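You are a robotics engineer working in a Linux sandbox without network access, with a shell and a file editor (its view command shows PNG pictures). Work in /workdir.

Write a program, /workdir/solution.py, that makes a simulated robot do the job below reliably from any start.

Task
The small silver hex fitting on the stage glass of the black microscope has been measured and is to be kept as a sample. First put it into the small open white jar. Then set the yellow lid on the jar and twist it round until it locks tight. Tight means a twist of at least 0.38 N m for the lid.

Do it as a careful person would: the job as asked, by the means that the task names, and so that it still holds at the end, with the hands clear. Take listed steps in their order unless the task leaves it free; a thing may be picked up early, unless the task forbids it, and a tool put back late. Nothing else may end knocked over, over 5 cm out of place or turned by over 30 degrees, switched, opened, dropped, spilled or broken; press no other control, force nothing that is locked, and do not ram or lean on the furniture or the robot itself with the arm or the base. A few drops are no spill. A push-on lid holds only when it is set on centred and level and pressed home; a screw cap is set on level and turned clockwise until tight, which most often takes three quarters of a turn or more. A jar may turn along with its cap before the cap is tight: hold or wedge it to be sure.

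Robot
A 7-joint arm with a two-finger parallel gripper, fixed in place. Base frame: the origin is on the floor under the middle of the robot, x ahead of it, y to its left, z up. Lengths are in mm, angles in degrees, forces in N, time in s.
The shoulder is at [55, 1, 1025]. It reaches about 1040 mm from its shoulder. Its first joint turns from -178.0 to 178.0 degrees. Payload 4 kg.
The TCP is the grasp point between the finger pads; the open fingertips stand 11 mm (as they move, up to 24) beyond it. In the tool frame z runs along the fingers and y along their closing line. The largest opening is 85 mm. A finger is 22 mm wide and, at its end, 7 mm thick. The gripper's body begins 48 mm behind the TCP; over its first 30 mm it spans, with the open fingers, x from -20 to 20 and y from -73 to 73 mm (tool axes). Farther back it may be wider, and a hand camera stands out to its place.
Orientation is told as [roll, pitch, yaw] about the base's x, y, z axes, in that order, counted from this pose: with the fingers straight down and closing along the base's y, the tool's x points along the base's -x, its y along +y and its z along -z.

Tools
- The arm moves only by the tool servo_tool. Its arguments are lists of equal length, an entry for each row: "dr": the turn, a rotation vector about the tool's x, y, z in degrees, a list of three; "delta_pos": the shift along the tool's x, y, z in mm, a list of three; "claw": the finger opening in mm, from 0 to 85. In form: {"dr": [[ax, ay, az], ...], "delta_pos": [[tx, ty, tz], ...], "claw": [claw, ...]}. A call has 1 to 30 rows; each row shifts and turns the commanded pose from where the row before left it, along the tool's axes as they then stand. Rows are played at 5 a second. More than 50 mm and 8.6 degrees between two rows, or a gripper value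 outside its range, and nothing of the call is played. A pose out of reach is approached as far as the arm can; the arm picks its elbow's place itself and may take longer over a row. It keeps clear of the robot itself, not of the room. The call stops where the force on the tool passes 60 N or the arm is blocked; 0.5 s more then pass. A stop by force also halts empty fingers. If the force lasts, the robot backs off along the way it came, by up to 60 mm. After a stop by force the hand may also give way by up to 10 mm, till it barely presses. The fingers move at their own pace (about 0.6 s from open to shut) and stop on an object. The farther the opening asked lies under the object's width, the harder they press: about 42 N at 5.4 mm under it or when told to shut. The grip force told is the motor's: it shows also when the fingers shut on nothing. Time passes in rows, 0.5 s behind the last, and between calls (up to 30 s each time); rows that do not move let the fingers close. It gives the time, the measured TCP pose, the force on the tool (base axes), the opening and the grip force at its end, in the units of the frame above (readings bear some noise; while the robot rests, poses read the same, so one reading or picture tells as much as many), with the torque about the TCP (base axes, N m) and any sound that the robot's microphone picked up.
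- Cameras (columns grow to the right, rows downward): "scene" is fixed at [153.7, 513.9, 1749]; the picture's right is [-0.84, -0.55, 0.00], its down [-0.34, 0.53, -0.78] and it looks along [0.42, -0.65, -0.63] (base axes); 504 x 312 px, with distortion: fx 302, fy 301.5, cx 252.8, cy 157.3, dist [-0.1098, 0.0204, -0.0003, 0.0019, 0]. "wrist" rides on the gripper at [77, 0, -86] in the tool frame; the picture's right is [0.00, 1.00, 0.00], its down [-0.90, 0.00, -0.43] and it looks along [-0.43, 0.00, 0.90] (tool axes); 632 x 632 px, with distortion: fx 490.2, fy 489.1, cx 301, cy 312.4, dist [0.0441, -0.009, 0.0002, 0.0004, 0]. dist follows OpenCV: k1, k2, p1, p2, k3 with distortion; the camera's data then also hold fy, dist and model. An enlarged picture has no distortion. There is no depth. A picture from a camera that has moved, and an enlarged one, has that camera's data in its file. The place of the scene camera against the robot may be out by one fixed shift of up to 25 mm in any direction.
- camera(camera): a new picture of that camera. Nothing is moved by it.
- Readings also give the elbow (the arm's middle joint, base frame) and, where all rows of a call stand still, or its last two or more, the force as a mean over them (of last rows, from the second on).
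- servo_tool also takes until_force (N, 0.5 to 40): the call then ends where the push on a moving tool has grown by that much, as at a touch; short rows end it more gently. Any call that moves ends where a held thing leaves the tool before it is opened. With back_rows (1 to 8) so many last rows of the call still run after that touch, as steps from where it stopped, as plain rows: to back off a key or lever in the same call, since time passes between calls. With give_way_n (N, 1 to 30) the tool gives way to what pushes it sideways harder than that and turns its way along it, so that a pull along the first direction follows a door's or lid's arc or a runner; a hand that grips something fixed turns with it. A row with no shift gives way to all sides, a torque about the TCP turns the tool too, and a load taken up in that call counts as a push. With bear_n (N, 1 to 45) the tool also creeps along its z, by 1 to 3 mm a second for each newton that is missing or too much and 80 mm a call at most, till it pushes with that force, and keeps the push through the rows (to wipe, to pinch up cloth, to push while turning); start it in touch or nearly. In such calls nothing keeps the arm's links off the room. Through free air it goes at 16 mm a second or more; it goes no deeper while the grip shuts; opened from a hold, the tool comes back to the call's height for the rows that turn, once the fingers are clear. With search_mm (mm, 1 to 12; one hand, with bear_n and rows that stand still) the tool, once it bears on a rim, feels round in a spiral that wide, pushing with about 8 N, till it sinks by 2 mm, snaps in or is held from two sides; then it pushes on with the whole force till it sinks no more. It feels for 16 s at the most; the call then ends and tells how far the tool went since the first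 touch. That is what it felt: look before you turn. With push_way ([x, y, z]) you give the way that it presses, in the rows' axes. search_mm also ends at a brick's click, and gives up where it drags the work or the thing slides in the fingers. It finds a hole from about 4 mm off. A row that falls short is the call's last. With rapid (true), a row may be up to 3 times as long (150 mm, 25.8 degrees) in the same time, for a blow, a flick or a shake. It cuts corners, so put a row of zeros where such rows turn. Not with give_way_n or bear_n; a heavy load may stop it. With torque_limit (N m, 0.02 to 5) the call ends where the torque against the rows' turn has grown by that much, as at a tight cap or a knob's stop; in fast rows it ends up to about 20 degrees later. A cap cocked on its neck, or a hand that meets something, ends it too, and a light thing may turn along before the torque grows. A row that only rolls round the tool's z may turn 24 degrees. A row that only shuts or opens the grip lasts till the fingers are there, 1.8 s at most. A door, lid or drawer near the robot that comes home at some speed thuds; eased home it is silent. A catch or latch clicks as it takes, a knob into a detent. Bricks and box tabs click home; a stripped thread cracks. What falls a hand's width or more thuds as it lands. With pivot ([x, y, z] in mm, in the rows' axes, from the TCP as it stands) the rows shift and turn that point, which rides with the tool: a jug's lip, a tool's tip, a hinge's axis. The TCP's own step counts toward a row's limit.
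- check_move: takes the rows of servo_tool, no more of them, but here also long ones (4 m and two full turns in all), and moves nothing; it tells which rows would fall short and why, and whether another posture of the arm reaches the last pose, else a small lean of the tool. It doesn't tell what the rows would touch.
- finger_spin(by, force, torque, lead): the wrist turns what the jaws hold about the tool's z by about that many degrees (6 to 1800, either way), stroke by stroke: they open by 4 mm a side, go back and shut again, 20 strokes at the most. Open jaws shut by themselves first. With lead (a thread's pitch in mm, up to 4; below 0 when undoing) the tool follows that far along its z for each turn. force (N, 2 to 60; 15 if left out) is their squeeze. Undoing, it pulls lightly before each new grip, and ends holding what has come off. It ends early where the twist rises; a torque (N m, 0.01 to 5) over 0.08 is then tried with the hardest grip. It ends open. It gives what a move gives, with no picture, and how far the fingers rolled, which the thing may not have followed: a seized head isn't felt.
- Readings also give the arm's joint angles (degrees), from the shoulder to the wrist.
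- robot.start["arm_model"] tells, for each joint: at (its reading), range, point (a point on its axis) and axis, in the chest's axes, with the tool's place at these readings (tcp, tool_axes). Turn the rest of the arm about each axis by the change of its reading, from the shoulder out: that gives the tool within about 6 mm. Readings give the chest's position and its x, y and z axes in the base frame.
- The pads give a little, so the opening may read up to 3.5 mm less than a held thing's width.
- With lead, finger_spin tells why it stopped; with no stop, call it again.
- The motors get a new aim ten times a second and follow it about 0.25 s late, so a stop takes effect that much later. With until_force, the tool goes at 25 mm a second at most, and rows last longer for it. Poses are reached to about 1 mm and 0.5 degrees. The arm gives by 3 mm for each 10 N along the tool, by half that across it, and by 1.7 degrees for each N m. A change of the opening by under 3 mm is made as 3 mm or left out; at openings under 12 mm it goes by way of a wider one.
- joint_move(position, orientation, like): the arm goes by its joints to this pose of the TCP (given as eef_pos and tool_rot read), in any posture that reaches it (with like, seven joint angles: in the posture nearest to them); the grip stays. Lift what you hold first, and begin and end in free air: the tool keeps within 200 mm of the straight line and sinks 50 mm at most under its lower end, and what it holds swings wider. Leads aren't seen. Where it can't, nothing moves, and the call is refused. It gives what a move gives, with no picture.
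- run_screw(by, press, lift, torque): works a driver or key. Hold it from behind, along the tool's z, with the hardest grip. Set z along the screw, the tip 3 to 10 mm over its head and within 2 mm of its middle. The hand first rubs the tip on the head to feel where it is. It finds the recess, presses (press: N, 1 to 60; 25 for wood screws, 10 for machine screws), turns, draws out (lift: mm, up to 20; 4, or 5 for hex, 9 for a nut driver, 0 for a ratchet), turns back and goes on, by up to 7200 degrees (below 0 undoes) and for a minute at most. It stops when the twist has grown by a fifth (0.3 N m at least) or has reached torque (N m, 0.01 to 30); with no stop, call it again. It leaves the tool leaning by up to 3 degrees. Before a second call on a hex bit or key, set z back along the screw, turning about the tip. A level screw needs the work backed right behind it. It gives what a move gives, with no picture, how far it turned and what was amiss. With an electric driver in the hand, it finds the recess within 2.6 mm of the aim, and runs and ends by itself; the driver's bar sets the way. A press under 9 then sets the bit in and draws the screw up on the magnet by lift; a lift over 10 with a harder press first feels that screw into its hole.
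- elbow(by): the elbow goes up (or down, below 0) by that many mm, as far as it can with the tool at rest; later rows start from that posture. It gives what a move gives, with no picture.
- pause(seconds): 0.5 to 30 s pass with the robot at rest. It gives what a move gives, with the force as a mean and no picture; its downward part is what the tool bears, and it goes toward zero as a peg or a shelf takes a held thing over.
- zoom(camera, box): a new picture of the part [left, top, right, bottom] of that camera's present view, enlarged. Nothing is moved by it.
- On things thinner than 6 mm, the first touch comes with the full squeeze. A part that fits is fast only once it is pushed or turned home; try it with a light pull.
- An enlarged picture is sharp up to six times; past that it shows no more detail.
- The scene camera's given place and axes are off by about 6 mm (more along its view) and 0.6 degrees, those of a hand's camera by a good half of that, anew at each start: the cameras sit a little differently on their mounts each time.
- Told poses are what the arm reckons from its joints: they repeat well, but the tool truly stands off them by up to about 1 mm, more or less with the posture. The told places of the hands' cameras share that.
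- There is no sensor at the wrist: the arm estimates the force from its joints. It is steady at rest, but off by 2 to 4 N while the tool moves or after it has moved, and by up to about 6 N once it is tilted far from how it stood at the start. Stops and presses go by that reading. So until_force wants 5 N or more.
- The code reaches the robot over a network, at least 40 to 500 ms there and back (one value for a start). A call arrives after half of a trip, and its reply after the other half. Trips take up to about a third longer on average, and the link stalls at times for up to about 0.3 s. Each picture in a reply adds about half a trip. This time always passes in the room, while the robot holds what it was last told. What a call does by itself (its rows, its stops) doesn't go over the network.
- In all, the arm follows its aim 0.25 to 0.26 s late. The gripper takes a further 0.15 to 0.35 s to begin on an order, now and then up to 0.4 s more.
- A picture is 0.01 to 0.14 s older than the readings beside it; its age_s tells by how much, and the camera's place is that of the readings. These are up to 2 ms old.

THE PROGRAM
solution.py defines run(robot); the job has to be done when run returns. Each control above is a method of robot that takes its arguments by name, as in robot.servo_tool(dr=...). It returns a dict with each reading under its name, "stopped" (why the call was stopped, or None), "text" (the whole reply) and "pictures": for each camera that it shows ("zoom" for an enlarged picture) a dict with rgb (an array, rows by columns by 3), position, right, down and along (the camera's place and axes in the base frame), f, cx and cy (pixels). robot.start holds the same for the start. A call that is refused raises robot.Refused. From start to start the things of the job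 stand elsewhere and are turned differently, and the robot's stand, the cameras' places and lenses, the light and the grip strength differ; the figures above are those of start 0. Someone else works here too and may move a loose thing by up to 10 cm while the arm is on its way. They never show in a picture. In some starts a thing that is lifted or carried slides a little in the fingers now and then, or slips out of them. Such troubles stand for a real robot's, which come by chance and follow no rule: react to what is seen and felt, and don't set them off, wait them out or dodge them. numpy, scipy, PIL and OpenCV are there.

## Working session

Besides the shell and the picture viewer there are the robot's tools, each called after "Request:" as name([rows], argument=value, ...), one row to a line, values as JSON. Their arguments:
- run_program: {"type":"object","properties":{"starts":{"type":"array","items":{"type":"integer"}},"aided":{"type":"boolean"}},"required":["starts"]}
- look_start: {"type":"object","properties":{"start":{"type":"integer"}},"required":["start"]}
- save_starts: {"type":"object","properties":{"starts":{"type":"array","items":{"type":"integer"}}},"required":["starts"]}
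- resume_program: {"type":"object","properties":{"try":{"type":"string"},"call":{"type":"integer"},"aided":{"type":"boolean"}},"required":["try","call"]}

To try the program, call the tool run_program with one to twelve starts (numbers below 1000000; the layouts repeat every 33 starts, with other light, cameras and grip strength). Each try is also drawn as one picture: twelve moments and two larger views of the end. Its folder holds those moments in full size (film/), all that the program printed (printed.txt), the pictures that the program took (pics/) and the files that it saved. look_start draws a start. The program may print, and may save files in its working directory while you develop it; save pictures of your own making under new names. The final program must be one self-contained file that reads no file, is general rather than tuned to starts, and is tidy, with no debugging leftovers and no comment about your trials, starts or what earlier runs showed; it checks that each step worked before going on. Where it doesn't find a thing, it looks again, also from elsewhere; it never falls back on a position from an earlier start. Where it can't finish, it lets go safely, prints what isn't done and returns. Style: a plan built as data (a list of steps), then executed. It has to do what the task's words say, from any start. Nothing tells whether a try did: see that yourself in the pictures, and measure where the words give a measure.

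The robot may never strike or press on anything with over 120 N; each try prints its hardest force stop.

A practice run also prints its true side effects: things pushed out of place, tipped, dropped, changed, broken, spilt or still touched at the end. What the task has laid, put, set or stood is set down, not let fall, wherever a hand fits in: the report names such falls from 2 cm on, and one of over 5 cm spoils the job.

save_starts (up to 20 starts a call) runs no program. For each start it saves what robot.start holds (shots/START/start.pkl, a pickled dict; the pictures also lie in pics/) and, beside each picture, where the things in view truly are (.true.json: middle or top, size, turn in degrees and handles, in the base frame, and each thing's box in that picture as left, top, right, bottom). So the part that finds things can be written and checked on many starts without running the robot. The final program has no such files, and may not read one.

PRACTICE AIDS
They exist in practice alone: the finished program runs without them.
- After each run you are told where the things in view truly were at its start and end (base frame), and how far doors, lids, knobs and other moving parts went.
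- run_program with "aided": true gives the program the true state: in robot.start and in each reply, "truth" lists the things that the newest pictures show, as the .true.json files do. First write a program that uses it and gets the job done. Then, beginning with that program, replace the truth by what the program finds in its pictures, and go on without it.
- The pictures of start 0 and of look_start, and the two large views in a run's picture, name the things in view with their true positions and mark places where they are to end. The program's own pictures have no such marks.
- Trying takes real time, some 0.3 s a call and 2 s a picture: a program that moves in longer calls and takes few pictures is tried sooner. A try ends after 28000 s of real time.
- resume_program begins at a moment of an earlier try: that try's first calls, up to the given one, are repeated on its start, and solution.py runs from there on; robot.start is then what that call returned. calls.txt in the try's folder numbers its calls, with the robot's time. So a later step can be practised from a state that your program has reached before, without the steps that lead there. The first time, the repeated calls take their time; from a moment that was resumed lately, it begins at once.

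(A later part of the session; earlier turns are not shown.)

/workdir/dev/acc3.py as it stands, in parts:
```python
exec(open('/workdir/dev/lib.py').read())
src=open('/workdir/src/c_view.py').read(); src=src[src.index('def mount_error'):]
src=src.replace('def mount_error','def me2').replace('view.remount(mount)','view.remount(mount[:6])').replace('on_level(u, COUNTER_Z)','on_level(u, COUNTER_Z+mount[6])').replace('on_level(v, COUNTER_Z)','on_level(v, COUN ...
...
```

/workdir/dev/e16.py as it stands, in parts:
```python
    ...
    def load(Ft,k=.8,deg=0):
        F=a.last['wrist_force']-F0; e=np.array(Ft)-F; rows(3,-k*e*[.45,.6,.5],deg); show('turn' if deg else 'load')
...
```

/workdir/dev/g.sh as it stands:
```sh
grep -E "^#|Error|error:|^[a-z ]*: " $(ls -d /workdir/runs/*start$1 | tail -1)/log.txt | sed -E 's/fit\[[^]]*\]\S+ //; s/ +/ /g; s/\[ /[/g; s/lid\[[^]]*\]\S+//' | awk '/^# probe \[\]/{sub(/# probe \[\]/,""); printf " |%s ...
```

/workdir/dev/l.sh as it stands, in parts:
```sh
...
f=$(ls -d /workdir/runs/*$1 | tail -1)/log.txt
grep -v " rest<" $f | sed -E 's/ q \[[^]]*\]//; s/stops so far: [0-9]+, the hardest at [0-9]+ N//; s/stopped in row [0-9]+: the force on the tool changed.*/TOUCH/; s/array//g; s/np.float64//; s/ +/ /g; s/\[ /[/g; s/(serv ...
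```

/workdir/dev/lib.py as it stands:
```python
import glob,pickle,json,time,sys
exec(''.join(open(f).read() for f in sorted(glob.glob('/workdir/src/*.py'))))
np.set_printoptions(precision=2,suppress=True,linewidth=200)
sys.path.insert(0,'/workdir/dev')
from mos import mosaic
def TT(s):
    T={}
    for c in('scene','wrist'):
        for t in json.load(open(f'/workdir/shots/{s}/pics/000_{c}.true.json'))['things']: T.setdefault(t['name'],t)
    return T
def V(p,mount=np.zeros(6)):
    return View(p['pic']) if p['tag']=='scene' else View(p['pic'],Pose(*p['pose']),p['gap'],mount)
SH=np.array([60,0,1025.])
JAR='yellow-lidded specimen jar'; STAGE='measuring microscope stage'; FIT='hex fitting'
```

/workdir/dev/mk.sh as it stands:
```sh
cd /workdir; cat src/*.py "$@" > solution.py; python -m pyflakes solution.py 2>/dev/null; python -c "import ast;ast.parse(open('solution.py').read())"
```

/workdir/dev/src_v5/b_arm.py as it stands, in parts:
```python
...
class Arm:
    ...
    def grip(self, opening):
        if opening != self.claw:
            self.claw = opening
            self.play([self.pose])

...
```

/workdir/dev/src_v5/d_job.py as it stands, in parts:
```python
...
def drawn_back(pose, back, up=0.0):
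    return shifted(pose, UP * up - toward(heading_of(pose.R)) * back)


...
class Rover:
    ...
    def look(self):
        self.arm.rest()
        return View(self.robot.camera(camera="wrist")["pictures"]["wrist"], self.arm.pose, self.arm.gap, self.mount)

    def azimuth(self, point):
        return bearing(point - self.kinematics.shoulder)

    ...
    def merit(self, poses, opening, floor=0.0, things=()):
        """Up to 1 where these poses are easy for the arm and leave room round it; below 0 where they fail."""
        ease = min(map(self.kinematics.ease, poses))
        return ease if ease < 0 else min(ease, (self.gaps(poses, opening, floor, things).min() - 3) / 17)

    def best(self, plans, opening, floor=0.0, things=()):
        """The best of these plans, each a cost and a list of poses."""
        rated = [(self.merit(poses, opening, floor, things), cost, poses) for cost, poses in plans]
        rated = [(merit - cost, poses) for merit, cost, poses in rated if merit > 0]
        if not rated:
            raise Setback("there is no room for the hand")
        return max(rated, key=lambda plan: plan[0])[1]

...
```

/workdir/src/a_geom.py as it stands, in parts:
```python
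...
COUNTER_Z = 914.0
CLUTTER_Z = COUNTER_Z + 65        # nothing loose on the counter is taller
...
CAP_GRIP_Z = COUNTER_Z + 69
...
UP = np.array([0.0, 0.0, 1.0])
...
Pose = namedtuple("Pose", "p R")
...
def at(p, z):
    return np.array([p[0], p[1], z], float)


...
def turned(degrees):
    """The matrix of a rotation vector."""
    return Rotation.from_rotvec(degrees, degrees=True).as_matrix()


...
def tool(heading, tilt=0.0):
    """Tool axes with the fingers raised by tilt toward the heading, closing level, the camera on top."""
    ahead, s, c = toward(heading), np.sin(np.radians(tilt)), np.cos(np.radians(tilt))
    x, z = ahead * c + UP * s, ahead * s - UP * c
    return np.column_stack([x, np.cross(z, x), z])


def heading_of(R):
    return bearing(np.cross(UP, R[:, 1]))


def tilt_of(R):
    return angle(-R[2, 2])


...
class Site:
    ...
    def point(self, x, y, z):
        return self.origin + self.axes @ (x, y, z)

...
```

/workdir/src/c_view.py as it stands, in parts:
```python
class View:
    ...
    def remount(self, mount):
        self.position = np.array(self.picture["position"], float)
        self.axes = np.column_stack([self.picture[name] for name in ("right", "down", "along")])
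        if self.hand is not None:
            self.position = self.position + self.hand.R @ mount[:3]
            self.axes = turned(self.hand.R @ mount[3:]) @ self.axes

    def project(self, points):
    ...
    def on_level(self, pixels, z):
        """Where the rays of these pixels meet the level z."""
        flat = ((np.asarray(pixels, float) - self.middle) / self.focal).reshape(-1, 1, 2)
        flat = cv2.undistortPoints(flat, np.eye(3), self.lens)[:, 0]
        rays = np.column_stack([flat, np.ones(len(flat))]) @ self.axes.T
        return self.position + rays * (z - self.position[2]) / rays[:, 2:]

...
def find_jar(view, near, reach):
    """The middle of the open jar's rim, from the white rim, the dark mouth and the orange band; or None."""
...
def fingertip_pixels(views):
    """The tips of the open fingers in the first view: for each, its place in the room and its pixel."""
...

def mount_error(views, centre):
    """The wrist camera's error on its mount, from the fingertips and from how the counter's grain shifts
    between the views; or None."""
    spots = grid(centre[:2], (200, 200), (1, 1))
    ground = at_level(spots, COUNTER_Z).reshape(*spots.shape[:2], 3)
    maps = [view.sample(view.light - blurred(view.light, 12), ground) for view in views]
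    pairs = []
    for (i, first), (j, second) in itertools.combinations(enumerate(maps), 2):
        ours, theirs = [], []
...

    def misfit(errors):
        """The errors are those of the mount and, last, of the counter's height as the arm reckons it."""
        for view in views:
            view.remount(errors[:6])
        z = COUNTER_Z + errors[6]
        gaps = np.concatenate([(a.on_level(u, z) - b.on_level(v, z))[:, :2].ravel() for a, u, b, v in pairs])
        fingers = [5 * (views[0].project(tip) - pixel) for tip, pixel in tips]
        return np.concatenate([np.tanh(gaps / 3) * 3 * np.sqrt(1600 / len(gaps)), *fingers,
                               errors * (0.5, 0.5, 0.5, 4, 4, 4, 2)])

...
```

```bash
cd /workdir && awk '/^254 /{p=1} p{print}' runs/068_start2/log.txt | grep -v " rest<" | sed -E 's/fit\[[^]]*\]y-?[0-9]+t[0-9]+ //; s/ q \[[^]]*\]//; s/ +/ /g; s/stops so far.*//; s/stopped in row [0-9]+: the force on the tool changed.*/TOUCH/' | cut -c1-200 | grep -v "twist<tighten" | sed -n 1,70p
```

```text
254 t533 servo recover [ 302.2 -540. 988.2] h-141.2 t39.9 r-23.4 F [1.9 0.6 1.4] Tz -0.25 g 0.0 30.3 
STEP twist the lid tight call 254
255 t535 servo grip<tighten_lid<action [ 301.9 -540.2 988.3] h-141.5 t39.6 r-23.5 F [1.1 0.4 0.8] Tz -0.12 g 60.8 0.0 
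256 t536 joint swing<go<tighten_lid [ 314.1 -504.3 1040.7] h-141.7 t40.1 r-23.8 F [ 1.4 0.2 -0.5] Tz -0.02 g 60.8 0.1 
258 PIC 44 tighten_lid<action | jar[296, -586, 943]y-140t0 lid[296, -586, 968]y-132t0 REL 8
 find_lid [ 294.6 -581.6 968.5] [0.8, 0.6] 0.0s
259 t539 servo grip<tighten_lid<action [ 314. -504.5 1040. ] h-141.8 t40.0 r-23.7 F [ 1.5 0. -0.5] Tz -0.12 g 0.0 22.2 
260 t543 servo move<settle<tighten_lid [ 301.9 -543.2 1001. ] h-141.4 t40.0 r-23.7 F [1.5 1.4 0.6] Tz -0.29 g 0.0 21.7 
262 t546 servo feel<tighten_lid<action [ 302.1 -542.5 987.3] h-141.4 t40.0 r-23.6 F [1.4 1.1 3.1] Tz 0.03 g 0.0 21.6 TOUCH
# probe [ 0.1 -0.3 2.5 3.6 0. 0. ]
# probe [-11.1 4.1 11.3 17.3 19.1 1.7]
# probe [-17.9 7.5 18.9 28.1 30.1 2.1]
# probe [-23.6 10. 26.2 37.6 39.7 3. ]
# probe [-28.7 12.2 32.3 45.9 48.1 3.4]
# probe [-32. 13.1 36.8 51.4 54. 4.2]
# probe [-31.3 12.9 37.8 51.7 52.9 4.6]
# probe [-31.3 13.6 38.2 52.2 52.2 4.9]
# probe [-31. 13.8 37.8 51.7 51.2 5.7]
# probe [-30. 13.8 38.2 51.5 49.1 7.5]
# probe [-30.9 14.4 39.3 53. 50.4 8.4]
# probe [-30.5 13.4 38.7 52. 50.5 9.4]
# probe [-29.8 13.1 38.6 51.5 49.6 9.6]
# probe [-30.3 12.8 38.9 51.9 50.8 10.3]
# probe [-30.3 12.8 38.9 51.9 50.8 10.7]
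# probe [-32.2 13.6 40.1 54.1 54. 11.6]
The lid bore a twist of 0.54 N m.
279 t565 servo unload<tighten_lid<action [ 311.8 -549.7 977.2] h-141.3 t40.2 r-23.8 F [ 0.6 -0.1 0.8] Tz -0.2 g 0.0 21.8 
280 t566 servo move<tighten_lid<action [ 324.1 -512.6 1023.1] h-141.3 t40.0 r-23.7 F [ 2.2 -1.1 0.3] Tz -0.43 g 0.0 22.1 
281 t568 servo grip<tighten_lid<action [ 323.9 -512.6 1022.9] h-141.3 t40.0 r-23.7 F [ 2.5 -1.1 0.6] Tz -0.42 g 60.4 0.0 
283 PIC 45 tighten_lid<action | jar[290, -593, 943]y-154t0 lid[290, -593, 968]y-159t0 REL -5
 find_lid [ 288.1 -588.7 968.5] [0.8, 0.6] 0.0s
STEP put the jar back call 283
284 t572 joint swing<go<carry_jar [ 323.6 -512.7 1093.7] h-141.4 t40.0 r-23.6 F [ 1.9 -0.2 1. ] Tz -0.17 g 60.4 0.1 
285 t580 joint swing<go<carry_jar [ 267.8 -558.1 1084.3] h-56.8 t29.9 r0.1 F [ 2.9 1.8 -1. ] Tz -0.25 g 60.4 0.0 
287 PIC 46 carry_jar<move_jar<put_jar_back<action | jar[290, -593, 943]y-154t0 lid[290, -593, 968]y-159t0 REL -5
 find_lid [ 291.2 -591.4 968.5] [0.8, 0.62] 0.0s
288 t585 servo move<carry_jar<move_jar [ 268. -557.6 1034.8] h-56.8 t29.9 r0.1 F [1.4 1. 2.7] Tz -0.17 g 60.4 0.0 
290 PIC 47 carry_jar<move_jar<put_jar_back<action | jar[290, -593, 943]y-154t0 lid[290, -593, 968]y-159t0 REL -5
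 find_lid [ 291.5 -592.3 968.5] [0.8, 0.62] 0.0s
291 t590 servo move<settle<carry_jar [ 287.6 -586.6 982.2] h-56.8 t29.9 r0.1 F [1.3 2.8 0.8] Tz -0.25 g 60.4 0.0 
292 t592 servo grip<take<carry_jar [ 287.9 -586.2 982.6] h-57.1 t30.0 r-0.3 F [2.5 1.5 0. ] Tz -0.11 g 46.8 40.5 
293 t593 servo move<carry_jar<move_jar [ 286.8 -585.4 993.9] h-57.2 t29.8 r-0.3 F [-1. 2.6 -1.2] Tz -0.23 g 46.8 41.2 
294 t599 servo move<carry_jar<move_jar [ 434.4 -467.7 996.1] h-128.6 t30.4 r-0.3 F [ 1.4 2.5 14.2] Tz 0.01 g 43.6 38.1 
295 t600 servo move<carry_jar<move_jar [ 434.2 -468.6 996.1] h-128.9 t30.1 r-0.3 F [ 1.8 4.6 27. ] Tz -0.16 g 43.6 37.6 
put the jar back: the arm did not get there (out of reach)
296 t602 servo unload<recover [ 434.1 -468. 996.1] h-128.9 t30.1 r-0.5 F [ 1.7 0.1 12.4] Tz 0.0 g 43.6 37.8 
297 t603 servo unload<recover [ 433.9 -467.3 996.5] h-129.0 t30.0 r-0.3 F [ 1.5 -0.4 4.9] Tz -0.03 g 43.6 38.2 
298 t605 servo recover [ 434. -467.1 996.5] h-129.0 t29.9 r-0.2 F [1.1 0.4 4.8] Tz -0.04 g 43.6 37.9 
299 t606 servo feel<let_go<recover [ 434.4 -466.8 996.5] h-129.0 t29.7 r0.1 F [2.3 1.5 1.6] Tz -0.1 g 43.6 37.8 TOUCH
300 t607 servo grip<release<let_go [ 434.3 -467.1 996.4] h-129.0 t29.7 r0.1 F [2.2 0.9 0.7] Tz -0.09 g 62.0 0.1 
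301 t610 servo back_off<let_go<recover [ 449.7 -447.3 1050.1] h-129.0 t29.7 r-0.0 F [ 2. 1. -0.1] Tz -0.16 g 62.0 0.1 
STEP find the jar call 301
302 t612 servo grip<seek<locate_jar [ 449.7 -447.4 1050.1] h-129.0 t29.7 r-0.0 F [ 2. 1. -0.1] Tz -0.16 g 84.8 0.0 
303 t615 joint swing<go<seek [ 434.8 -451.9 1143.1] h-102.0 t14.9 r0.2 F [1.1 0.4 1.4] Tz -0.07 g 84.8 0.1 
304 t617 joint swing<go<seek [ 430.4 -469.1 1076.4] h-101.9 t15.1 r0.0 F [ 3. 1.4 -0.3] Tz 0.07 g 84.8 0.1 
306 PIC 48 seek<locate_jar<action | jar[429, -475, 943]y137t0 lid[429, -475, 968]y132t0 REL -5
 find_lid [ 428.6 -475.2 968.5] [0.8, 0.54] 0.0s
The fitting is in the jar and the lid is tight.
```

```bash
cd /workdir && for s in 0 1 3 4 5; do echo == $s; awk '/STEP twist/{p=1} p{print} /STEP put the jar/{exit}' runs/068_start$s/log.txt | grep -E "PIC|find_lid|settle<tight|feel<tight|probe" | sed -E 's/fit\[[^]]*\]y-?[0-9]+t[0-9]+ //; s/ q \[[^]]*\]//; s/ +/ /g; s/stops so far.*//; s/stopped in row [0-9]+: the force on the tool changed.*/TOUCH/' | awk '/probe/{n++; if(n%3!=1) next} {print}' | cut -c1-150; done
```

```text
== 0
122 PIC 22 tighten_lid<action | jar[524, -154, 943]y-55t0 lid[524, -154, 968]y-94t0 REL -39
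 find_lid [ 523.6 -154.1 968.5] [0.8, 0.52] 0.0s
124 t234 servo move<settle<tighten_lid [ 501.9 -121.4 1000.8] h-96.7 t40.2 r-23.9 F [ 0.4 -0.1 0.8] Tz -0.02 g 0.0 30.6 
126 t238 servo feel<tighten_lid<action [ 501.4 -120.6 992.7] h-96.7 t40.1 r-23.8 F [ 0.3 -1. 1.5] Tz -0.06 g 0.0 30.5 TOUCH
# probe [-0.2 -0.3 0.8 1.8 0.7 0. ]
# probe [-23.3 10.9 29.4 39.1 38. 4.5]
# probe [-29.3 16.1 39. 51.4 45.3 10. ]
140 PIC 23 tighten_lid<action | jar[522, -161, 943]y-61t0 lid[522, -161, 968]y-116t0 REL -55
 find_lid [ 521.8 -160. 968.5] [0.8, 0.54] 0.0s
== 1
133 PIC 24 tighten_lid<action | jar[477, 193, 943]y-24t0 lid[477, 193, 968]y-119t0 REL -95
 find_lid [475.7 193.7 968.5] [0.8, 0.53] 0.0s
135 t268 servo move<settle<tighten_lid [ 437.2 201.2 1000.7] h-51.0 t40.1 r-23.4 F [-0.4 -0.7 0.9] Tz 0.42 g 0.0 34.1 
137 t272 servo feel<tighten_lid<action [436.6 201.5 991.4] h-51.0 t40.1 r-23.4 F [-1.5 0.6 3.2] Tz 0.5 g 0.0 34.2 TOUCH
# probe [ 0.2 1.6 2.2 3.6 -2.1 0. ]
# probe [-22.5 12.3 31.8 42. 34.8 5.8]
# probe [-30.7 13.7 38.8 52.5 50.7 10.5]
# probe [-29.7 13. 38.4 51.5 49.3 12.7]
154 PIC 25 tighten_lid<action | jar[479, 191, 943]y-40t0 lid[479, 191, 968]y-149t0 REL -109
 find_lid [477.4 191.1 968.5] [0.79, 0.56] 0.0s
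== 3
110 PIC 19 tighten_lid<action | jar[424, -105, 943]y-2t0 lid[424, -105, 968]y-105t0 REL -103
 find_lid [ 422.6 -103.7 968.5] [0.8, 0.56] 0.0s
112 t228 servo move<settle<tighten_lid [ 400.4 -70.7 1001.8] h-96.8 t40.0 r-23.8 F [-0.6 -0.6 -2. ] Tz 0.14 g 0.0 31.0 
114 t231 servo feel<tighten_lid<action [400.4 -70.3 990.4] h-96.8 t40.0 r-23.8 F [-0.8 -1.7 -0.6] Tz 0.11 g 0.0 31.1 TOUCH
# probe [ 0.1 -1. 1.5 2. 0.9 0. ]
# probe [-26.9 12.9 36.8 46.1 43.5 4.5]
# probe [-29.2 14. 40.1 50.3 47.2 8.4]
# probe [-27.9 14.9 38.8 48.8 43.5 15. ]
128 PIC 20 tighten_lid<action | jar[425, -110, 943]y-15t0 lid[425, -110, 968]y-130t0 REL -115
 find_lid [ 423.3 -108.4 968.5] [0.8, 0.55] 0.0s
== 4
146 PIC 27 tighten_lid<action | jar[573, -205, 943]y118t0 lid[573, -205, 968]y-178t0 REL 64
 find_lid [ 570.6 -203.9 968.5] [0.8, 0.59] 0.0s
148 t294 servo move<settle<tighten_lid [ 549.1 -171.8 1000.8] h-97.0 t40.0 r-23.7 F [ 1.3 1.2 -0.2] Tz -0.12 g 0.0 16.6 
150 t298 servo feel<tighten_lid<action [ 549.2 -171.8 991.4] h-97.0 t40.2 r-24.0 F [0.8 0.9 0.1] Tz -0.08 g 0.0 16.1 TOUCH
# probe [-0.5 -0.2 0.3 1.2 1.1 0. ]
# probe [-22.1 9.8 26.3 35.1 36.6 5.4]
# probe [-27.9 13.6 39.4 49.6 44.9 11.6]
164 PIC 28 tighten_lid<action | jar[574, -217, 943]y101t0 lid[574, -217, 968]y150t0 REL 49
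 find_lid [ 572.5 -215.5 968.5] [0.8, 0.57] 0.0s
== 5
139 PIC 25 tighten_lid<action | jar[574, -207, 943]y105t0 lid[574, -207, 968]y172t0 REL 67
 find_lid [ 573.1 -206.3 968.5] [0.8, 0.54] 0.0s
141 t254 servo move<settle<tighten_lid [ 551.8 -173.5 1001.3] h-96.8 t39.9 r-23.6 F [-1.8 1.7 2.6] Tz 0.3 g 0.0 18.4 
143 t258 servo feel<tighten_lid<action [ 552.1 -172.8 991.6] h-96.7 t40.3 r-24.0 F [-1.3 2.6 1. ] Tz 0.1 g 0.0 18.5 TOUCH
# probe [ 0.3 0.9 -1.5 3.1 -1.7 0. ]
# probe [-27.2 11. 30.1 45.3 46. 3.3]
# probe [-29. 10.4 36.2 50.8 50.4 4.3]
# probe [-30.4 11.8 37.5 53. 51.9 4.6]
# probe [-29.4 11.3 36.1 51.2 50.4 4.3]
# probe [-31.2 12.7 38.9 54.8 52.9 5.6]
165 PIC 26 tighten_lid<action | jar[573, -217, 943]y99t0 lid[573, -217, 968]y152t0 REL 53
 find_lid [ 571.5 -216. 968.5] [0.8, 0.55] 0.0s
```

```bash
cd /workdir && cat dev/acc2.py; grep -h "mount_error" runs/06[5-8]_start*/log.txt | cut -c1-150; grep -E "^[0-9]+ t[0-9]+ joint" runs/068_start2/log.txt | sed -n 4,9p | cut -c1-170
```

```text
exec(open('/workdir/dev/lib.py').read())
from multiprocessing import Pool
def one(a):
    global FW,ZW
    d,FW,ZW=a
    pics,_=pickle.load(open(d+'/pics.pkl','rb')); E=[]
    S=[p for p in pics if p['tag'].startswith('survey')][:5]
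    f=[x for p in S for x in p['finds'] if x[0]=='mount_error']
    if not f: return None
    vs=[V(p) for p in S]; mount=mount_error(vs,f[0][2][0])
    if mount is None: return None
    for p in pics:
        T={t['name']:t for t in p['truth'] or []}; v=None
        for k in (JAR,'lid',FIT):
            if k not in T or T[k].get('tilt',0)>1: continue
            c=np.array(T[k]['centre'],float)
            if np.linalg.norm(c-p['pose'][0])>140 or k==FIT and (p['gap']<30 or c[2] not in (929,1155)) or k=='lid' and c[2] not in (921,968) or k==JAR and c[2]!=943: continue
            v=v or V(p,mount)
            if k==FIT: q=max((fit_fitting(v,0,h,c-UP*15,5,1,1,1) for h in (0,15,30,45)),key=lambda f:f[0]); q=q[1].p if q[0]>.5 else None
            else: q=find_jar(v,c,5) if k==JAR else find_lid(v,c,5,COUNTER_Z+15 if c[2]<930 else CAPPED_Z)
            if q is None: continue
            e=at(q-c,0); R=p['pose'][1]; h=toward(heading_of(R))
            if np.linalg.norm(e)<9: E.append((tilt_of(R),e@h,e@np.cross(UP,h)))
    E=np.array(E).reshape(-1,3)
    return d.split('/')[-1],mount,vs[0].debug[3:],[E[s,1:3].mean(0) if s.any() else np.full(2,np.nan) for lo,hi in((0,15),(15,45),(45,90)) for s in [(E[:,0]>=lo)&(E[:,0]<hi)]]
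D=sorted(sum((glob.glob(f'/workdir/runs/{n}_start*') for n in sys.argv[2:]),[]))
for fw,zw in eval(sys.argv[1]):
    with Pool(2) as p: R=[r for r in p.map(one,[(d,fw,zw) for d in D]) if r]
    E=np.array([r[3] for r in R]); print(fw,zw,'mean',np.nanmean(E,0).ravel(),'sd',np.nanstd(E,0).ravel(),'res',np.mean([r[2] for r in R],0),np.std([r[2] for r in R],0))
    mount_error [-3.6  0.3  2.2 -0.   0.2  0.4] [10.0, 1652.0, 0.21] 0.9s
    mount_error [-1.4  4.1 -3.1  0.4  0.3  0.6] [10.0, 1518.0, 0.17] 0.8s
    mount_error [-1.1 -1.9  0.8  0.1  0.1 -0.1] [10.0, 1674.0, 0.14] 0.7s
    mount_error [-5.5 -0.8 10.8  0.3  0.5 -0.1] [10.0, 1842.0, 0.14] 0.7s
    mount_error [-2.3 -2.  -0.4  0.2  0.3 -0.4] [10.0, 1724.0, 0.37] 0.9s
    mount_error [ 2.8  0.7  1.6 -0.3 -0.3  0. ] [10.0, 1836.0, 0.15] 0.8s
    mount_error [-1.7 -1.1 -3.8 -0.1  0.4  0.9] [10.0, 1736.0, 0.43] 0.6s
    mount_error [ 6.7  4.4 -2.3 -0.2 -0.1  1.6] [10.0, 1692.0, 0.32] 0.7s
    mount_error [-1.   4.2 -2.8  0.4  0.2  0.6] [10.0, 1512.0, 0.17] 0.7s
    mount_error [-2.1 -1.5 -3.4 -0.2 -0.2 -0.2] [10.0, 1558.0, 0.18] 0.8s
    mount_error [-3.1 -0.2  1.8 -0.   0.2  0.2] [10.0, 1616.0, 0.3, -1.27, 0.52, -0.79, -1.39] 0.6s
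    mount_error [-0.7 -1.6  2.8  0.1 -0.1  0. ] [10.0, 1688.0, 0.24, -0.51, -0.7, 0.71, -1.28] 0.9s
    mount_error [-2.2 -0.9 -3.5  0.  -0.2 -0.5] [10.0, 1564.0, 0.26, 0.85, 1.3, -0.48, 0.21] 0.8s
    mount_error [-3.2 -0.5  1.8  0.   0.2  0. ] [10.0, 1619.0, 0.24, -0.36, 0.33, -0.29, -0.47, 0.13] 0.9s
    mount_error [ 0.  -2.6  3.4 -0.1 -0.3 -0.2] [10.0, 1711.0, 0.19, -0.17, -0.39, 0.27, -0.02, -1.83] 0.8s
    mount_error [ 3.7 -3.5 -1.6 -0.3 -0.5  0.4] [10.0, 1757.0, 0.66, -1.42, -0.35, 0.38, -1.57, -2.95] 0.7s
    mount_error [-0.9  3.8 -1.3  0.8  0.1 -0.5] [10.0, 1513.0, 0.22, 0.02, 0.43, -0.1, -0.35, -0.33] 0.8s
    mount_error [-0.  -1.4  3.2  0.2 -0.2  0.1] [10.0, 1667.0, 0.2, -0.01, -0.34, 0.44, -0.24, -0.71] 0.7s
    mount_error [-3.8  0.3 10.5  0.5  0.3 -0.1] [10.0, 1833.0, 0.16, -0.07, -0.39, 0.49, -0.18, -0.96] 0.6s
11 t24 joint swing<go<survey_counter [ 489.6 -260.5 1153.5] h-50.5 t49.8 r-0.1 F [1.3 2.  0.6] Tz -0.37 g 85.2 0.0 q [-15  -2   1 108  45  38 -63] 
14 t29 joint swing<go<survey_counter [ 587.3 -308.6 1094.7] h-95.3 t35.0 r0.0 F [ 0.6 -0.4  1. ] Tz -0.28 g 85.2 0.0 q [-14  36   0  58  35  82 -85] 
17 t36 joint swing<go<survey_counter [ 566.5 -361.3 1064.8] h-35.4 t20.2 r0.1 F [ 1.4  1.2 -0.1] Tz -0.08 g 85.2 0.0 q [-36  29  -1  68   1  63   0] 
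20 t42 joint swing<go<survey_counter [ 550.5 -376.5 1102.4] h9.7 t24.8 r0.0 F [ 2.7  1.6 -1. ] Tz -0.24 g 85.2 0.3 q [-48  32  -1  57 -21  77  60] 
23 t54 joint swing<go<survey_counter [ 498.5 -377.6 1085.9] h-175.3 t10.1 r-0.1 F [3.2 0.7 0.3] Tz -0.07 g 85.2 0.0 q [ -44   33    3   55   -9   86 -129] 
27 t63 joint swing<go<carry_jar [ 450.8 -451.4 1083.9] h-134.7 t30.0 r0.0 F [2.8 1.4 0.6] Tz -0.28 g 60.0 0.0 q [-33  44   4  42  27  98 -96] 
```

```bash
cd /workdir && cat > dev/cal1.py <<'E'
exec(open('/workdir/dev/lib.py').read())
import inspect
src=open('/workdir/src/c_view.py').read(); src=src[src.index('def mount_error'):]; src=src[:src.index('    def misfit')]+'    return pairs\n'
exec(src.replace('mount_error','get_pairs'))
d=glob.glob('/workdir/runs/*'+sys.argv[1])[-1]
pics,_=pickle.load(open(d+'/pics.pkl','rb'))
S=[p for p in pics if p['tag'].startswith('survey')][:5]
f=[x for p in S for x in p['finds'] if x[0]=='mount_error']; c=f[0][2][0]
vs=[V(p) for p in S]; pairs=get_pairs(vs,c); m=mount_error(vs,c); print(m,vs[0].debug)
z=COUNTER_Z+vs[0].debug[-1]
for v in vs: v.remount(m)
for a,u,b,v in pairs:
    g=(a.on_level(u,z)-b.on_level(v,z))[:,:2]; print(vs.index(a),vs.index(b),len(g),np.median(g,0),np.median(abs(g-np.median(g,0)),0))
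# free pose per view
def mis(x):
    for k,v in enumerate(vs):
        v.remount(x[:6]); e=x[6+6*k:12+6*k]; v.position=v.position+e[:3]; v.axes=turned(e[3:])@v.axes
    g=np.concatenate([(a.on_level(u,COUNTER_Z)-b.on_level(v,COUNTER_Z))[:,:2].ravel() for a,u,b,v in pairs])
    vs[0].remount(x[:6])
    return np.concatenate([np.tanh(g/1)*3,*[5*(vs[0].project(t)-p) for t,p in tips],x[:6]*(.3,.3,.3,2,2,2),x[6:]*np.tile((1,1,1,8,8,8),len(vs))])
for v in vs: v.remount(np.zeros(6))
tips=list(fingertip_pixels(vs))
r=least_squares(mis,np.zeros(6+6*len(vs))); print(r.x.reshape(-1,6),np.median(abs(r.fun))/3)
E
python dev/cal1.py 068_start2; python dev/cal1.py 068_start4 | tail -7
```

```text
[ 3.69 -3.46 -1.56 -0.26 -0.53  0.35] (10, 1757, np.float64(0.6638016902652172), np.float64(-1.4213521563847564), np.float64(-0.35100623381413243), np.float64(0.3758576592027225), np.float64(-1.5729777291680307), np.float64(-2.9506959003132014))
0 1 120 [-0.59  0.45] [0.27 0.27]
0 2 67 [-1.64  0.22] [0.25 0.3 ]
0 3 101 [-1.57 -0.67] [0.56 0.39]
0 4 98 [-0.87  0.23] [0.4  0.34]
1 2 60 [-1.12 -0.37] [0.1  0.17]
1 3 107 [-1.14 -1.27] [0.25 0.19]
1 4 84 [-0.62 -0.03] [0.45 0.15]
2 3 79 [-0.08 -0.7 ] [0.09 0.14]
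2 4 69 [0.33 0.35] [0.41 0.14]
3 4 88 [0.3 1.1] [0.43 0.17]
[[ 3.15 -3.74 -2.83 -0.19  0.13  0.16]
 [-0.26  0.22 -0.88 -0.05 -0.06  0.02]
 [ 0.32  0.99  0.29 -0.04 -0.21  0.02]
 [-1.29  0.29  0.54 -0.21  0.08 -0.02]
 [-1.77 -1.63 -0.09 -0.31  0.08 -0.06]
 [ 3.    0.13  1.47 -0.26 -0.31  0.02]] 0.03649484763403837
3 4 83 [0.11 0.19] [0.1  0.12]
[[-0.24 -1.63  2.81  0.07  0.04 -0.01]
 [-0.31  0.17 -0.65 -0.04 -0.03  0.  ]
 [ 0.31  0.6  -0.03  0.02 -0.02  0.01]
 [-0.35 -0.19  0.32 -0.03 -0.    0.  ]
 [-0.36 -0.97  0.16 -0.07  0.01 -0.02]
 [ 0.71  0.39  0.43  0.02 -0.13 -0.01]] 0.03134449148815072
```

```bash
cd /workdir && cat > dev/cal2.py <<'E'

def rolled(job):
    plans = []
    for x, y, tilt in itertools.product((-110, -150, -190), (340, 400), (0, 10, 20)):
        place = job.site.point(x, y, 1040)
        R = tool(job.azimuth(place), tilt)
        plans.append((0.01 * tilt - 0.002 * x, [Pose(place, R @ turned(UP * roll)) for roll in (-135, -45, 45, 135)]))
    for pose in job.best(plans, 85, CLUTTER_Z + 15):
        job.go(pose); job.look()
    job.did = 1
def tests(job):
    job.did = 2
    job.arm.grip(62)
    for turn in (-90, 90, 0):
        pose = drawn_back(Pose(at(job.jar, CAP_GRIP_Z), tool(job.azimuth(job.jar) + turn)), 45, 47)
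        if job.merit([pose], 62) > 0.05:
            with contextlib.suppress(Setback): job.go(pose); job.look()
    for turn, tilt, roll in ((-50, 60, 0), (-70, 40, 40), (0, 30, 0)):
        R = tool(job.azimuth(job.jar) + turn, tilt) @ turned(UP * roll)
        pose = Pose(job.jar - R[:, 2] * 84, R) if tilt < 60 else drawn_back(Pose(job.jar + UP * 10 - 15 * R[:, 2], R), 90, 40)
        if job.merit([pose], 62) > 0.05:
            with contextlib.suppress(Setback): job.go(pose); job.look()
PLAN[:] = PLAN[:3] + [Step('rolled', rolled, lambda j: getattr(j, 'did', 0) > 0), Step('tests', tests, lambda j: j.did > 1)]
E
sh dev/mk.sh dev/harness.py dev/cal2.py
```

```text
(no output)
```

Request:
run_program(starts=[2,8,9,10,11,13], aided=true)

```text
start 2: the program ran to its end; ended at 125 s after 52 calls; force stops 0; side effects: none; picture: runs/070_start2/film.png
truly, at the start (base frame, mm): hex fitting middle [328.0, -718.0, 1155.0], turned -107.0 degrees; yellow-lidded specimen jar middle [424.0, -482.0, 943.0], turned 18.0 degrees
truly, at the end (base frame, mm): hex fitting middle [328.0, -718.0, 1155.0], turned -107.0 degrees; yellow-lidded specimen jar middle [424.0, -482.0, 943.0], turned 18.0 degrees; measuring microscope lamp dial middle [354.0, -552.0, 978.0], turned to 180.0 degrees (shut 0.0, open 180.0); lid middle [569.0, -328.0, 921.0], turned -135.0 degrees; measuring microscope front feed screw middle [220.0, -662.0, 1062.0], turned to 0.0 degrees (shut -3600.0, open 3600.0); measuring microscope cross slide middle [381.0, -735.0, 1062.0], slid to 0.0 (shut -20.0, open 20.0); measuring microscope stage middle [381.0, -736.0, 1114.0], slid to 0.0 (shut -20.0, open 20.0); instrument case middle [759.0, -632.0, 944.0], turned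 -135.0 degrees; micrometer case middle [781.0, -257.0, 926.0], turned -135.0 degrees
truly, parts that move: measuring microscope lamp dial turns from 0 (shut) to 180 (open) degrees: 180 at the start, 180 to 180 on the way, 180 at the end; third counter unit shallow drawer slides from 0 (shut) to 394 (open) mm: 0 at the start, 0 to 0 on the way, 0 at the end; measuring microscope cross slide slides from -20 (shut) to 20 (open) mm: 0 at the start, 0 to 0 on the way, 0 at the end; measuring microscope stage slides from -20 (shut) to 20 (open) mm: 0 at the start, 0 to 0 on the way, 0 at the end; measuring microscope front feed screw turns from -3600 (shut) to 3600 (open) degrees: 0 at the start, 0 to 0 on the way, 0 at the end

start 8: the program ran to its end; ended at 125 s after 49 calls; force stops 0; side effects: none; picture: runs/070_start8/film.png
truly, at the start (base frame, mm): hex fitting middle [710.0, -298.0, 1155.0], turned 161.0 degrees; yellow-lidded specimen jar middle [691.0, 162.0, 943.0], turned 26.0 degrees; lid middle [500.0, 163.0, 921.0], turned -90.0 degrees; measuring microscope lamp dial middle [541.0, -190.0, 978.0], turned to 180.0 degrees (shut 0.0, open 180.0); measuring microscope front feed screw middle [524.0, -363.0, 1062.0], turned to 0.0 degrees (shut -3600.0, open 3600.0); third counter unit shallow drawer middle [630.0, 55.0, 766.0], slid to 0.0 (shut 0.0, open 394.0)
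truly, at the end (base frame, mm): hex fitting middle [710.0, -298.0, 1155.0], turned 161.0 degrees; yellow-lidded specimen jar middle [710.0, 237.0, 943.0], turned 30.0 degrees; lid middle [500.0, 163.0, 921.0], turned -90.0 degrees; instrument case middle [800.0, 283.0, 927.0], turned -93.0 degrees; instrument case middle [850.0, 83.0, 944.0], turned -90.0 degrees; micrometer case middle [600.0, 363.0, 926.0], turned -90.0 degrees; outside micrometer middle [600.0, 358.0, 935.0], turned -90.0 degrees
truly, parts that move: measuring microscope lamp dial turns from 0 (shut) to 180 (open) degrees: 180 at the start, 180 to 180 on the way, 180 at the end; measuring microscope front feed screw turns from -3600 (shut) to 3600 (open) degrees: 0 at the start, 0 to 0 on the way, 0 at the end; third counter unit shallow drawer slides from 0 (shut) to 394 (open) mm: 0 at the start, 0 to 0 on the way, 0 at the end; measuring microscope head slides from 0 (shut) to 40 (open) mm: 10 at the start, 10 to 10 on the way, 10 at the end; measuring microscope stage slides from -20 (shut) to 20 (open) mm: 0 at the start, 0 to 0 on the way, 0 at the end; measuring microscope cross slide slides from -20 (shut) to 20 (open) mm: 0 at the start, 0 to 0 on the way, 0 at the end

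start 9: the program ran to its end; ended at 147 s after 57 calls; force stops 0; side effects: none; picture: runs/070_start9/film.png
truly, at the start (base frame, mm): hex fitting middle [633.0, -252.0, 1155.0], turned -97.0 degrees; yellow-lidded specimen jar middle [521.0, 139.0, 943.0], turned -55.0 degrees; measuring microscope lamp dial middle [541.0, -90.0, 978.0], turned to 180.0 degrees (shut 0.0, open 180.0); lid middle [500.0, 322.0, 921.0], turned -90.0 degrees; measuring microscope stage middle [690.0, -201.0, 1114.0], slid to 0.0 (shut -20.0, open 20.0); measuring microscope cross slide middle [689.0, -200.0, 1062.0], slid to 0.0 (shut -20.0, open 20.0); third counter unit shallow drawer middle [630.0, 155.0, 766.0], slid to 0.0 (shut 0.0, open 394.0); instrument case middle [850.0, 242.0, 944.0], turned -90.0 degrees
truly, at the end (base frame, mm): hex fitting middle [633.0, -252.0, 1155.0], turned -97.0 degrees; yellow-lidded specimen jar middle [521.0, 139.0, 943.0], turned -55.0 degrees; lid middle [500.0, 322.0, 921.0], turned -90.0 degrees; measuring microscope lamp dial middle [541.0, -90.0, 978.0], turned to 180.0 degrees (shut 0.0, open 180.0); measuring microscope cross slide middle [689.0, -200.0, 1062.0], slid to 0.0 (shut -20.0, open 20.0); measuring microscope front feed screw middle [524.0, -263.0, 1062.0], turned to 0.0 degrees (shut -3600.0, open 3600.0); measuring microscope stage middle [690.0, -201.0, 1114.0], slid to 0.0 (shut -20.0, open 20.0); instrument case middle [850.0, 242.0, 944.0], turned -90.0 degrees; micrometer case middle [600.0, 522.0, 926.0], turned -90.0 degrees; outside micrometer middle [600.0, 517.0, 935.0], turned -90.0 degrees
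truly, parts that move: measuring microscope lamp dial turns from 0 (shut) to 180 (open) degrees: 180 at the start, 180 to 180 on the way, 180 at the end; measuring microscope stage slides from -20 (shut) to 20 (open) mm: 0 at the start, 0 to 0 on the way, 0 at the end; measuring microscope cross slide slides from -20 (shut) to 20 (open) mm: 0 at the start, 0 to 0 on the way, 0 at the end; third counter unit shallow drawer slides from 0 (shut) to 394 (open) mm: 0 at the start, 0 to 0 on the way, 0 at the end; measuring microscope head slides from 0 (shut) to 40 (open) mm: 10 at the start, 10 to 10 on the way, 10 at the end; measuring microscope front feed screw turns from -3600 (shut) to 3600 (open) degrees: 0 at the start, 0 to 0 on the way, 0 at the end

start 10: the program ran to its end; ended at 129 s after 55 calls; force stops 0; side effects: none; picture: runs/070_start10/film.png
truly, at the start (base frame, mm): hex fitting middle [686.0, -268.0, 1155.0], turned 59.0 degrees; yellow-lidded specimen jar middle [660.0, 69.0, 943.0], turned 118.0 degrees; lid middle [566.0, 170.0, 921.0], turned -90.0 degrees; measuring microscope front feed screw middle [524.0, -313.0, 1062.0], turned to 0.0 degrees (shut -3600.0, open 3600.0); measuring microscope stage middle [690.0, -251.0, 1114.0], slid to 0.0 (shut -20.0, open 20.0); measuring microscope cross slide middle [689.0, -250.0, 1062.0], slid to 0.0 (shut -20.0, open 20.0)
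truly, at the end (base frame, mm): hex fitting middle [686.0, -268.0, 1155.0], turned 59.0 degrees; yellow-lidded specimen jar middle [660.0, 69.0, 943.0], turned 118.0 degrees; lid middle [566.0, 170.0, 921.0], turned -90.0 degrees; third counter unit shallow drawer middle [630.0, 105.0, 766.0], slid to 0.0 (shut 0.0, open 394.0); instrument case middle [916.0, 90.0, 944.0], turned -90.0 degrees; measuring microscope cross slide middle [689.0, -250.0, 1062.0], slid to 0.0 (shut -20.0, open 20.0); measuring microscope stage middle [690.0, -251.0, 1114.0], slid to 0.0 (shut -20.0, open 20.0); micrometer case middle [666.0, 370.0, 926.0], turned -90.0 degrees; outside micrometer middle [666.0, 365.0, 935.0], turned -90.0 degrees; instrument case middle [866.0, 290.0, 927.0], turned -93.0 degrees; measuring microscope front feed screw middle [524.0, -313.0, 1062.0], turned to 0.0 degrees (shut -3600.0, open 3600.0)
truly, parts that move: measuring microscope front feed screw turns from -3600 (shut) to 3600 (open) degrees: 0 at the start, 0 to 0 on the way, 0 at the end; measuring microscope stage slides from -20 (shut) to 20 (open) mm: 0 at the start, 0 to 0 on the way, 0 at the end; measuring microscope cross slide slides from -20 (shut) to 20 (open) mm: 0 at the start, 0 to 0 on the way, 0 at the end; measuring microscope head slides from 0 (shut) to 40 (open) mm: 10 at the start, 10 to 10 on the way, 10 at the end; measuring microscope lamp dial turns from 0 (shut) to 180 (open) degrees: 180 at the start, 180 to 180 on the way, 180 at the end; third counter unit shallow drawer slides from 0 (shut) to 394 (open) mm: 0 at the start, 0 to 0 on the way, 0 at the end

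start 11: the program ran to its end; ended at 157 s after 55 calls; force stops 0; side effects: none; picture: runs/070_start11/film.png
truly, at the start (base frame, mm): hex fitting middle [595.0, -196.0, 1155.0], turned -46.0 degrees; yellow-lidded specimen jar middle [631.0, 239.0, 943.0], turned 155.0 degrees; measuring microscope lamp dial middle [491.0, -140.0, 978.0], turned to 180.0 degrees (shut 0.0, open 180.0); measuring microscope stage middle [640.0, -251.0, 1114.0], slid to 0.0 (shut -20.0, open 20.0); measuring microscope front feed screw middle [474.0, -313.0, 1062.0], turned to 0.0 degrees (shut -3600.0, open 3600.0); measuring microscope cross slide middle [639.0, -250.0, 1062.0], slid to 0.0 (shut -20.0, open 20.0); measuring microscope head middle [685.0, -250.0, 1423.0], slid to 10.0 (shut 0.0, open 40.0); lid middle [450.0, 268.0, 921.0], turned -90.0 degrees
truly, at the end (base frame, mm): hex fitting middle [595.0, -196.0, 1155.0], turned -46.0 degrees; yellow-lidded specimen jar middle [631.0, 239.0, 943.0], turned 155.0 degrees; lid middle [450.0, 268.0, 921.0], turned -90.0 degrees; instrument case middle [800.0, 188.0, 944.0], turned -90.0 degrees; instrument case middle [750.0, 387.0, 927.0], turned -93.0 degrees; micrometer case middle [550.0, 468.0, 926.0], turned -90.0 degrees; outside micrometer middle [550.0, 463.0, 935.0], turned -90.0 degrees
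truly, parts that move: measuring microscope lamp dial turns from 0 (shut) to 180 (open) degrees: 180 at the start, 180 to 180 on the way, 180 at the end; measuring microscope stage slides from -20 (shut) to 20 (open) mm: 0 at the start, 0 to 0 on the way, 0 at the end; measuring microscope front feed screw turns from -3600 (shut) to 3600 (open) degrees: 0 at the start, 0 to 0 on the way, 0 at the end; measuring microscope cross slide slides from -20 (shut) to 20 (open) mm: 0 at the start, 0 to 0 on the way, 0 at the end; measuring microscope head slides from 0 (shut) to 40 (open) mm: 10 at the start, 10 to 10 on the way, 10 at the end; third counter unit shallow drawer slides from 0 (shut) to 394 (open) mm: 0 at the start, 0 to 0 on the way, 0 at the end

start 13: the program ran to its end; ended at 132 s after 56 calls; force stops 0; side effects: none; picture: runs/070_start13/film.png
truly, at the start (base frame, mm): hex fitting middle [693.0, -195.0, 1155.0], turned -36.0 degrees; yellow-lidded specimen jar middle [531.0, 225.0, 943.0], turned -70.0 degrees; lid middle [627.0, 170.0, 921.0], turned -90.0 degrees; measuring microscope lamp dial middle [591.0, -140.0, 978.0], turned to 180.0 degrees (shut 0.0, open 180.0); third counter unit shallow drawer middle [680.0, 105.0, 766.0], slid to 0.0 (shut 0.0, open 394.0); measuring microscope front feed screw middle [574.0, -313.0, 1062.0], turned to 0.0 degrees (shut -3600.0, open 3600.0); micrometer case middle [727.0, 370.0, 926.0], turned -90.0 degrees; measuring microscope stage middle [740.0, -251.0, 1114.0], slid to 0.0 (shut -20.0, open 20.0); measuring microscope cross slide middle [739.0, -250.0, 1062.0], slid to 0.0 (shut -20.0, open 20.0)
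truly, at the end (base frame, mm): hex fitting middle [693.0, -195.0, 1155.0], turned -36.0 degrees; yellow-lidded specimen jar middle [531.0, 225.0, 943.0], turned -70.0 degrees; lid middle [627.0, 170.0, 921.0], turned -90.0 degrees; micrometer case middle [727.0, 370.0, 926.0], turned -90.0 degrees; measuring microscope lamp dial middle [591.0, -140.0, 978.0], turned to 180.0 degrees (shut 0.0, open 180.0)
truly, parts that move: measuring microscope lamp dial turns from 0 (shut) to 180 (open) degrees: 180 at the start, 180 to 180 on the way, 180 at the end; third counter unit shallow drawer slides from 0 (shut) to 394 (open) mm: 0 at the start, 0 to 0 on the way, 0 at the end; measuring microscope front feed screw turns from -3600 (shut) to 3600 (open) degrees: 0 at the start, 0 to 0 on the way, 0 at the end; measuring microscope stage slides from -20 (shut) to 20 (open) mm: 0 at the start, 0 to 0 on the way, 0 at the end; measuring microscope cross slide slides from -20 (shut) to 20 (open) mm: 0 at the start, 0 to 0 on the way, 0 at the end; measuring microscope head slides from 0 (shut) to 40 (open) mm: 10 at the start, 10 to 10 on the way, 10 at the end
```

```bash
cd /workdir && cat > dev/cal3.py <<'E'
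exec(open('/workdir/dev/lib.py').read())
src=open('/workdir/src/c_view.py').read(); src=src[src.index('def mount_error'):]; src=src[:src.index('    def misfit')]+'    return pairs\n'
exec(src.replace('mount_error','get_pairs'))
def cal(vs,c,slope=4,fw=5,zw=1):
    pairs=get_pairs(vs,c); tips=list(fingertip_pixels(vs))
    def mis(x):
        for v in vs:
            v.remount(x[:6]); T=turned((*x[7:],0)); v.position=c+T@(v.position-c); v.axes=T@v.axes
        g=np.concatenate([(a.on_level(u,COUNTER_Z+x[6])-b.on_level(v,COUNTER_Z+x[6]))[:,:2].ravel() for a,u,b,v in pairs])
        vs[0].remount(x[:6])
        return np.concatenate([np.tanh(g)*np.sqrt(1600/len(g)),*[fw*(vs[0].project(t)-p) for t,p in tips],x*(.3,.3,.3,2,2,2,zw,slope,slope)])
    r=least_squares(mis,np.zeros(9),x_scale=(1,1,1,.2,.2,.2,1,.2,.2))
    return r.x,(len(pairs),len(r.fun),round(float(np.median(abs(r.fun))),2),r.fun[-13:-9]/fw)
for d in sorted(glob.glob('/workdir/runs/070*')):
    pics,_=pickle.load(open(d+'/pics.pkl','rb'))
    S=[p for p in pics if p['tag'].startswith('survey')][:5]; R=[p for p in pics if p['tag'].startswith('rolled')]
    f=[x for p in S for x in p['finds'] if x[0]=='mount_error']; old=f[0][1]; c=at(R[0]['pose'][0],COUNTER_Z)
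    new,info=cal([V(p) for p in R],c); flat,i2=cal([V(p) for p in R],c,100)
    print(d[-8:],'tilt',round(tilt_of(R[0]['pose'][1])),'\n old',old,'\n new',new,info,'\n flat',flat[:7],i2)
    for m in (old,new[:6],flat[:6]):
        out=[]
        for p in pics:
            if not p['tag'].startswith('tests'): continue
            T={t['name']:t for t in p['truth']}
            if JAR not in T: continue
            c=np.array(T[JAR]['centre'],float); q=find_jar(V(p,m),c,6)
            if q is not None: out.append(f"t{tilt_of(p['pose'][1]):.0f}h{heading_of(p['pose'][1]):.0f}{np.round((q-c)[:2],1)}")
        print('   ',*out)
E
python dev/cal3.py | sed -E 's/ +/ /g'
```

```text
_start10 tilt 0 
 old [ 0.71 -2.91 0.78 0.13 -0.14 0.56] 
 new [ 0.72 -4.27 -0.23 -0.03 0.05 0.3 -2.29 -0.1 -0.01] (6, 439, 0.16, array([-0.09, -0.03, -0.02, -0.04])) 
 flat [ 0.71 -4.27 -0.24 -0.03 0.05 0.3 -2.33] (6, 439, 0.18, array([-0.09, -0.03, -0.03, -0.04]))
 t0h-84[-0.9 0.1] t0h97[-0.3 1.3] t0h7[0.2 0.1] t60h-44[-0.3 0.1] t40h-96[-0.5 0.5] t30h7[0.3 0.6]
 t0h-84[-0.2 0. ] t0h97[-1.2 1.6] t0h7[0.1 1.1] t60h-44[0.3 0.2] t40h-96[0.1 0. ] t30h7[0.6 1.2]
 t0h-84[-0.2 0. ] t0h97[-1.2 1.6] t0h7[0.1 1.1] t60h-44[0.3 0.2] t40h-96[0.1 0. ] t30h7[0.6 1.2]
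_start11 tilt 0 
 old [ 1.77 0.88 1.03 0.33 -0.34 -0.25] 
 new [ 2.46 -0.67 0.46 -0.14 -0.3 0.06 -2.43 -0.13 0.16] (6, 529, 0.19, array([-0.18, -0.01, -0.11, -0.06])) 
 flat [ 2.45 -0.67 0.45 -0.14 -0.29 0.06 -2.49] (6, 529, 0.23, array([-0.18, -0.01, -0.1 , -0.06]))
 t0h-67[-0.8 0.3] t0h113[-0.1 0.9] t0h23[1.2 0.8] t60h-27[ 0.4 -0. ] t40h-80[ 0.2 -0.1] t30h23[1.3 1. ]
 t0h-67[-0.2 -0. ] t0h113[-0.8 1.4] t0h23[1.5 1.5] t60h-27[ 1.9 -0.1] t40h-80[ 0.8 -0.8] t30h23[1.4 1.7]
 t0h-67[-0.2 -0. ] t0h113[-0.8 1.4] t0h23[1.5 1.5] t60h-27[ 1.9 -0.1] t40h-80[ 0.8 -0.8] t30h23[1.4 1.7]
_start13 tilt 0 
 old [ 3.32 1.69 -8.26 0.22 -0.42 0.03] 
 new [-0.3 -1.44 -9.63 0.24 0.13 -2.25 0.7 -0.05 -0.05] (6, 489, 0.12, array([ 0.01, 0.09, 0.02, -0.07])) 
 flat [-0.3 -1.44 -9.63 0.24 0.13 -2.25 0.71] (6, 489, 0.12, array([ 0.01, 0.09, 0.01, -0.07]))
 t0h-64[-0.7 -1.2] t0h116[-1.3 2.1] t0h26[1.1 0.9] t60h-24[0.3 0.1] t40h-77[-0.8 -1. ] t30h26[1.3 1. ]
 t0h-64[0.1 1.6] t0h116[-2.1 -0.8] t0h26[-2. 1.7] t60h-24[-1.5 0.6] t40h-77[-1.4 0.7] t30h26[-0.5 0.2]
 t0h-64[0.1 1.6] t0h116[-2.1 -0.8] t0h26[-2. 1.7] t60h-24[-1.5 0.6] t40h-77[-1.4 0.7] t30h26[-0.5 0.2]
0_start2 tilt 0 
 old [ 1.9 -3.24 -2.5 0.19 -0.2 -0.52] 
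 new [ 1.02 -5.34 -3.19 -0.15 -0.13 -1.72 -0.9 -0.35 -0.07] (6, 463, 0.23, array([ 0.03, 0.03, 0.06, -0.07])) 
 flat [ 1.08 -5.34 -3.14 -0.15 -0.17 -1.72 -0.73] (6, 463, 0.32, array([ 0.02, 0.04, 0.05, -0.07]))
 t0h-143[-0.7 1.7] t60h-103[-1.5 3.2] t40h-155[-1.6 3.8] t30h-53[0.3 2.4]
 t0h-143[0.2 1.7] t60h-103[-2. 4.1] t40h-155[-1.2 4.4] t30h-53[-0.7 2.6]
 t0h-143[0.2 1.7] t60h-103[-1.9 4.1] t40h-155[-1.2 4.4] t30h-53[-0.7 2.6]
0_start8 tilt 0 
 old [-2.97 -1.59 -5.04 0.85 -0.2 -1.26] 
 new [-1.18 -2.03 -4.14 0.17 -0.32 0.04 -4.75 -0.18 0.16] (6, 523, 0.2, array([-0.18, -0.06, -0.05, -0.08])) 
 flat [-1.18 -2.04 -4.14 0.17 -0.32 0.04 -4.78] (6, 523, 0.22, array([-0.17, -0.06, -0.04, -0.08]))
 t0h14[-2. 1.5] t60h-35[-1.8 1. ] t40h-88[-2. 0.2] t30h15[-1.6 0.8]
 t0h14[1.7 1. ] t60h-35[ 1.9 -0.7] t40h-88[ 0.1 -1.1] t30h15[1.8 0.7]
 t0h14[1.8 1. ] t60h-35[ 2. -0.9] t40h-88[ 0.1 -1.2] t30h15[1.8 0.7]
0_start9 tilt 0 
 old [ 2.03 1.56 0.96 -0.07 -0.28 -0.34] 
 new [ 1.51 1.75 -0.43 -0.01 -0.06 -0.42 -1.51 -0.05 -0.06] (6, 427, 0.3, array([ 0.05, -0.04, 0.09, 0. ])) 
 flat [ 1.51 1.75 -0.43 -0.01 -0.06 -0.42 -1.54] (6, 427, 0.29, array([ 0.05, -0.04, 0.09, -0. ]))
 t0h-73[-0.5 -0.7] t0h106[-0.7 1.5] t0h17[0.4 0.8] t60h-33[-0.2 -0. ] t40h-86[-0.8 -0.4] t30h17[0.3 0.7]
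 t0h-73[-0.7 -0.2] t0h106[-0.7 1.1] t0h17[-0. 0.7] t60h-33[-0.3 -0. ] t40h-86[-0.9 -0.4] t30h17[0.2 0.7]
 t0h-73[-0.7 -0.2] t0h106[-0.7 1.1] t0h17[-0. 0.7] t60h-33[-0.3 -0. ] t40h-86[-0.9 -0.4] t30h17[0.2 0.7]
```

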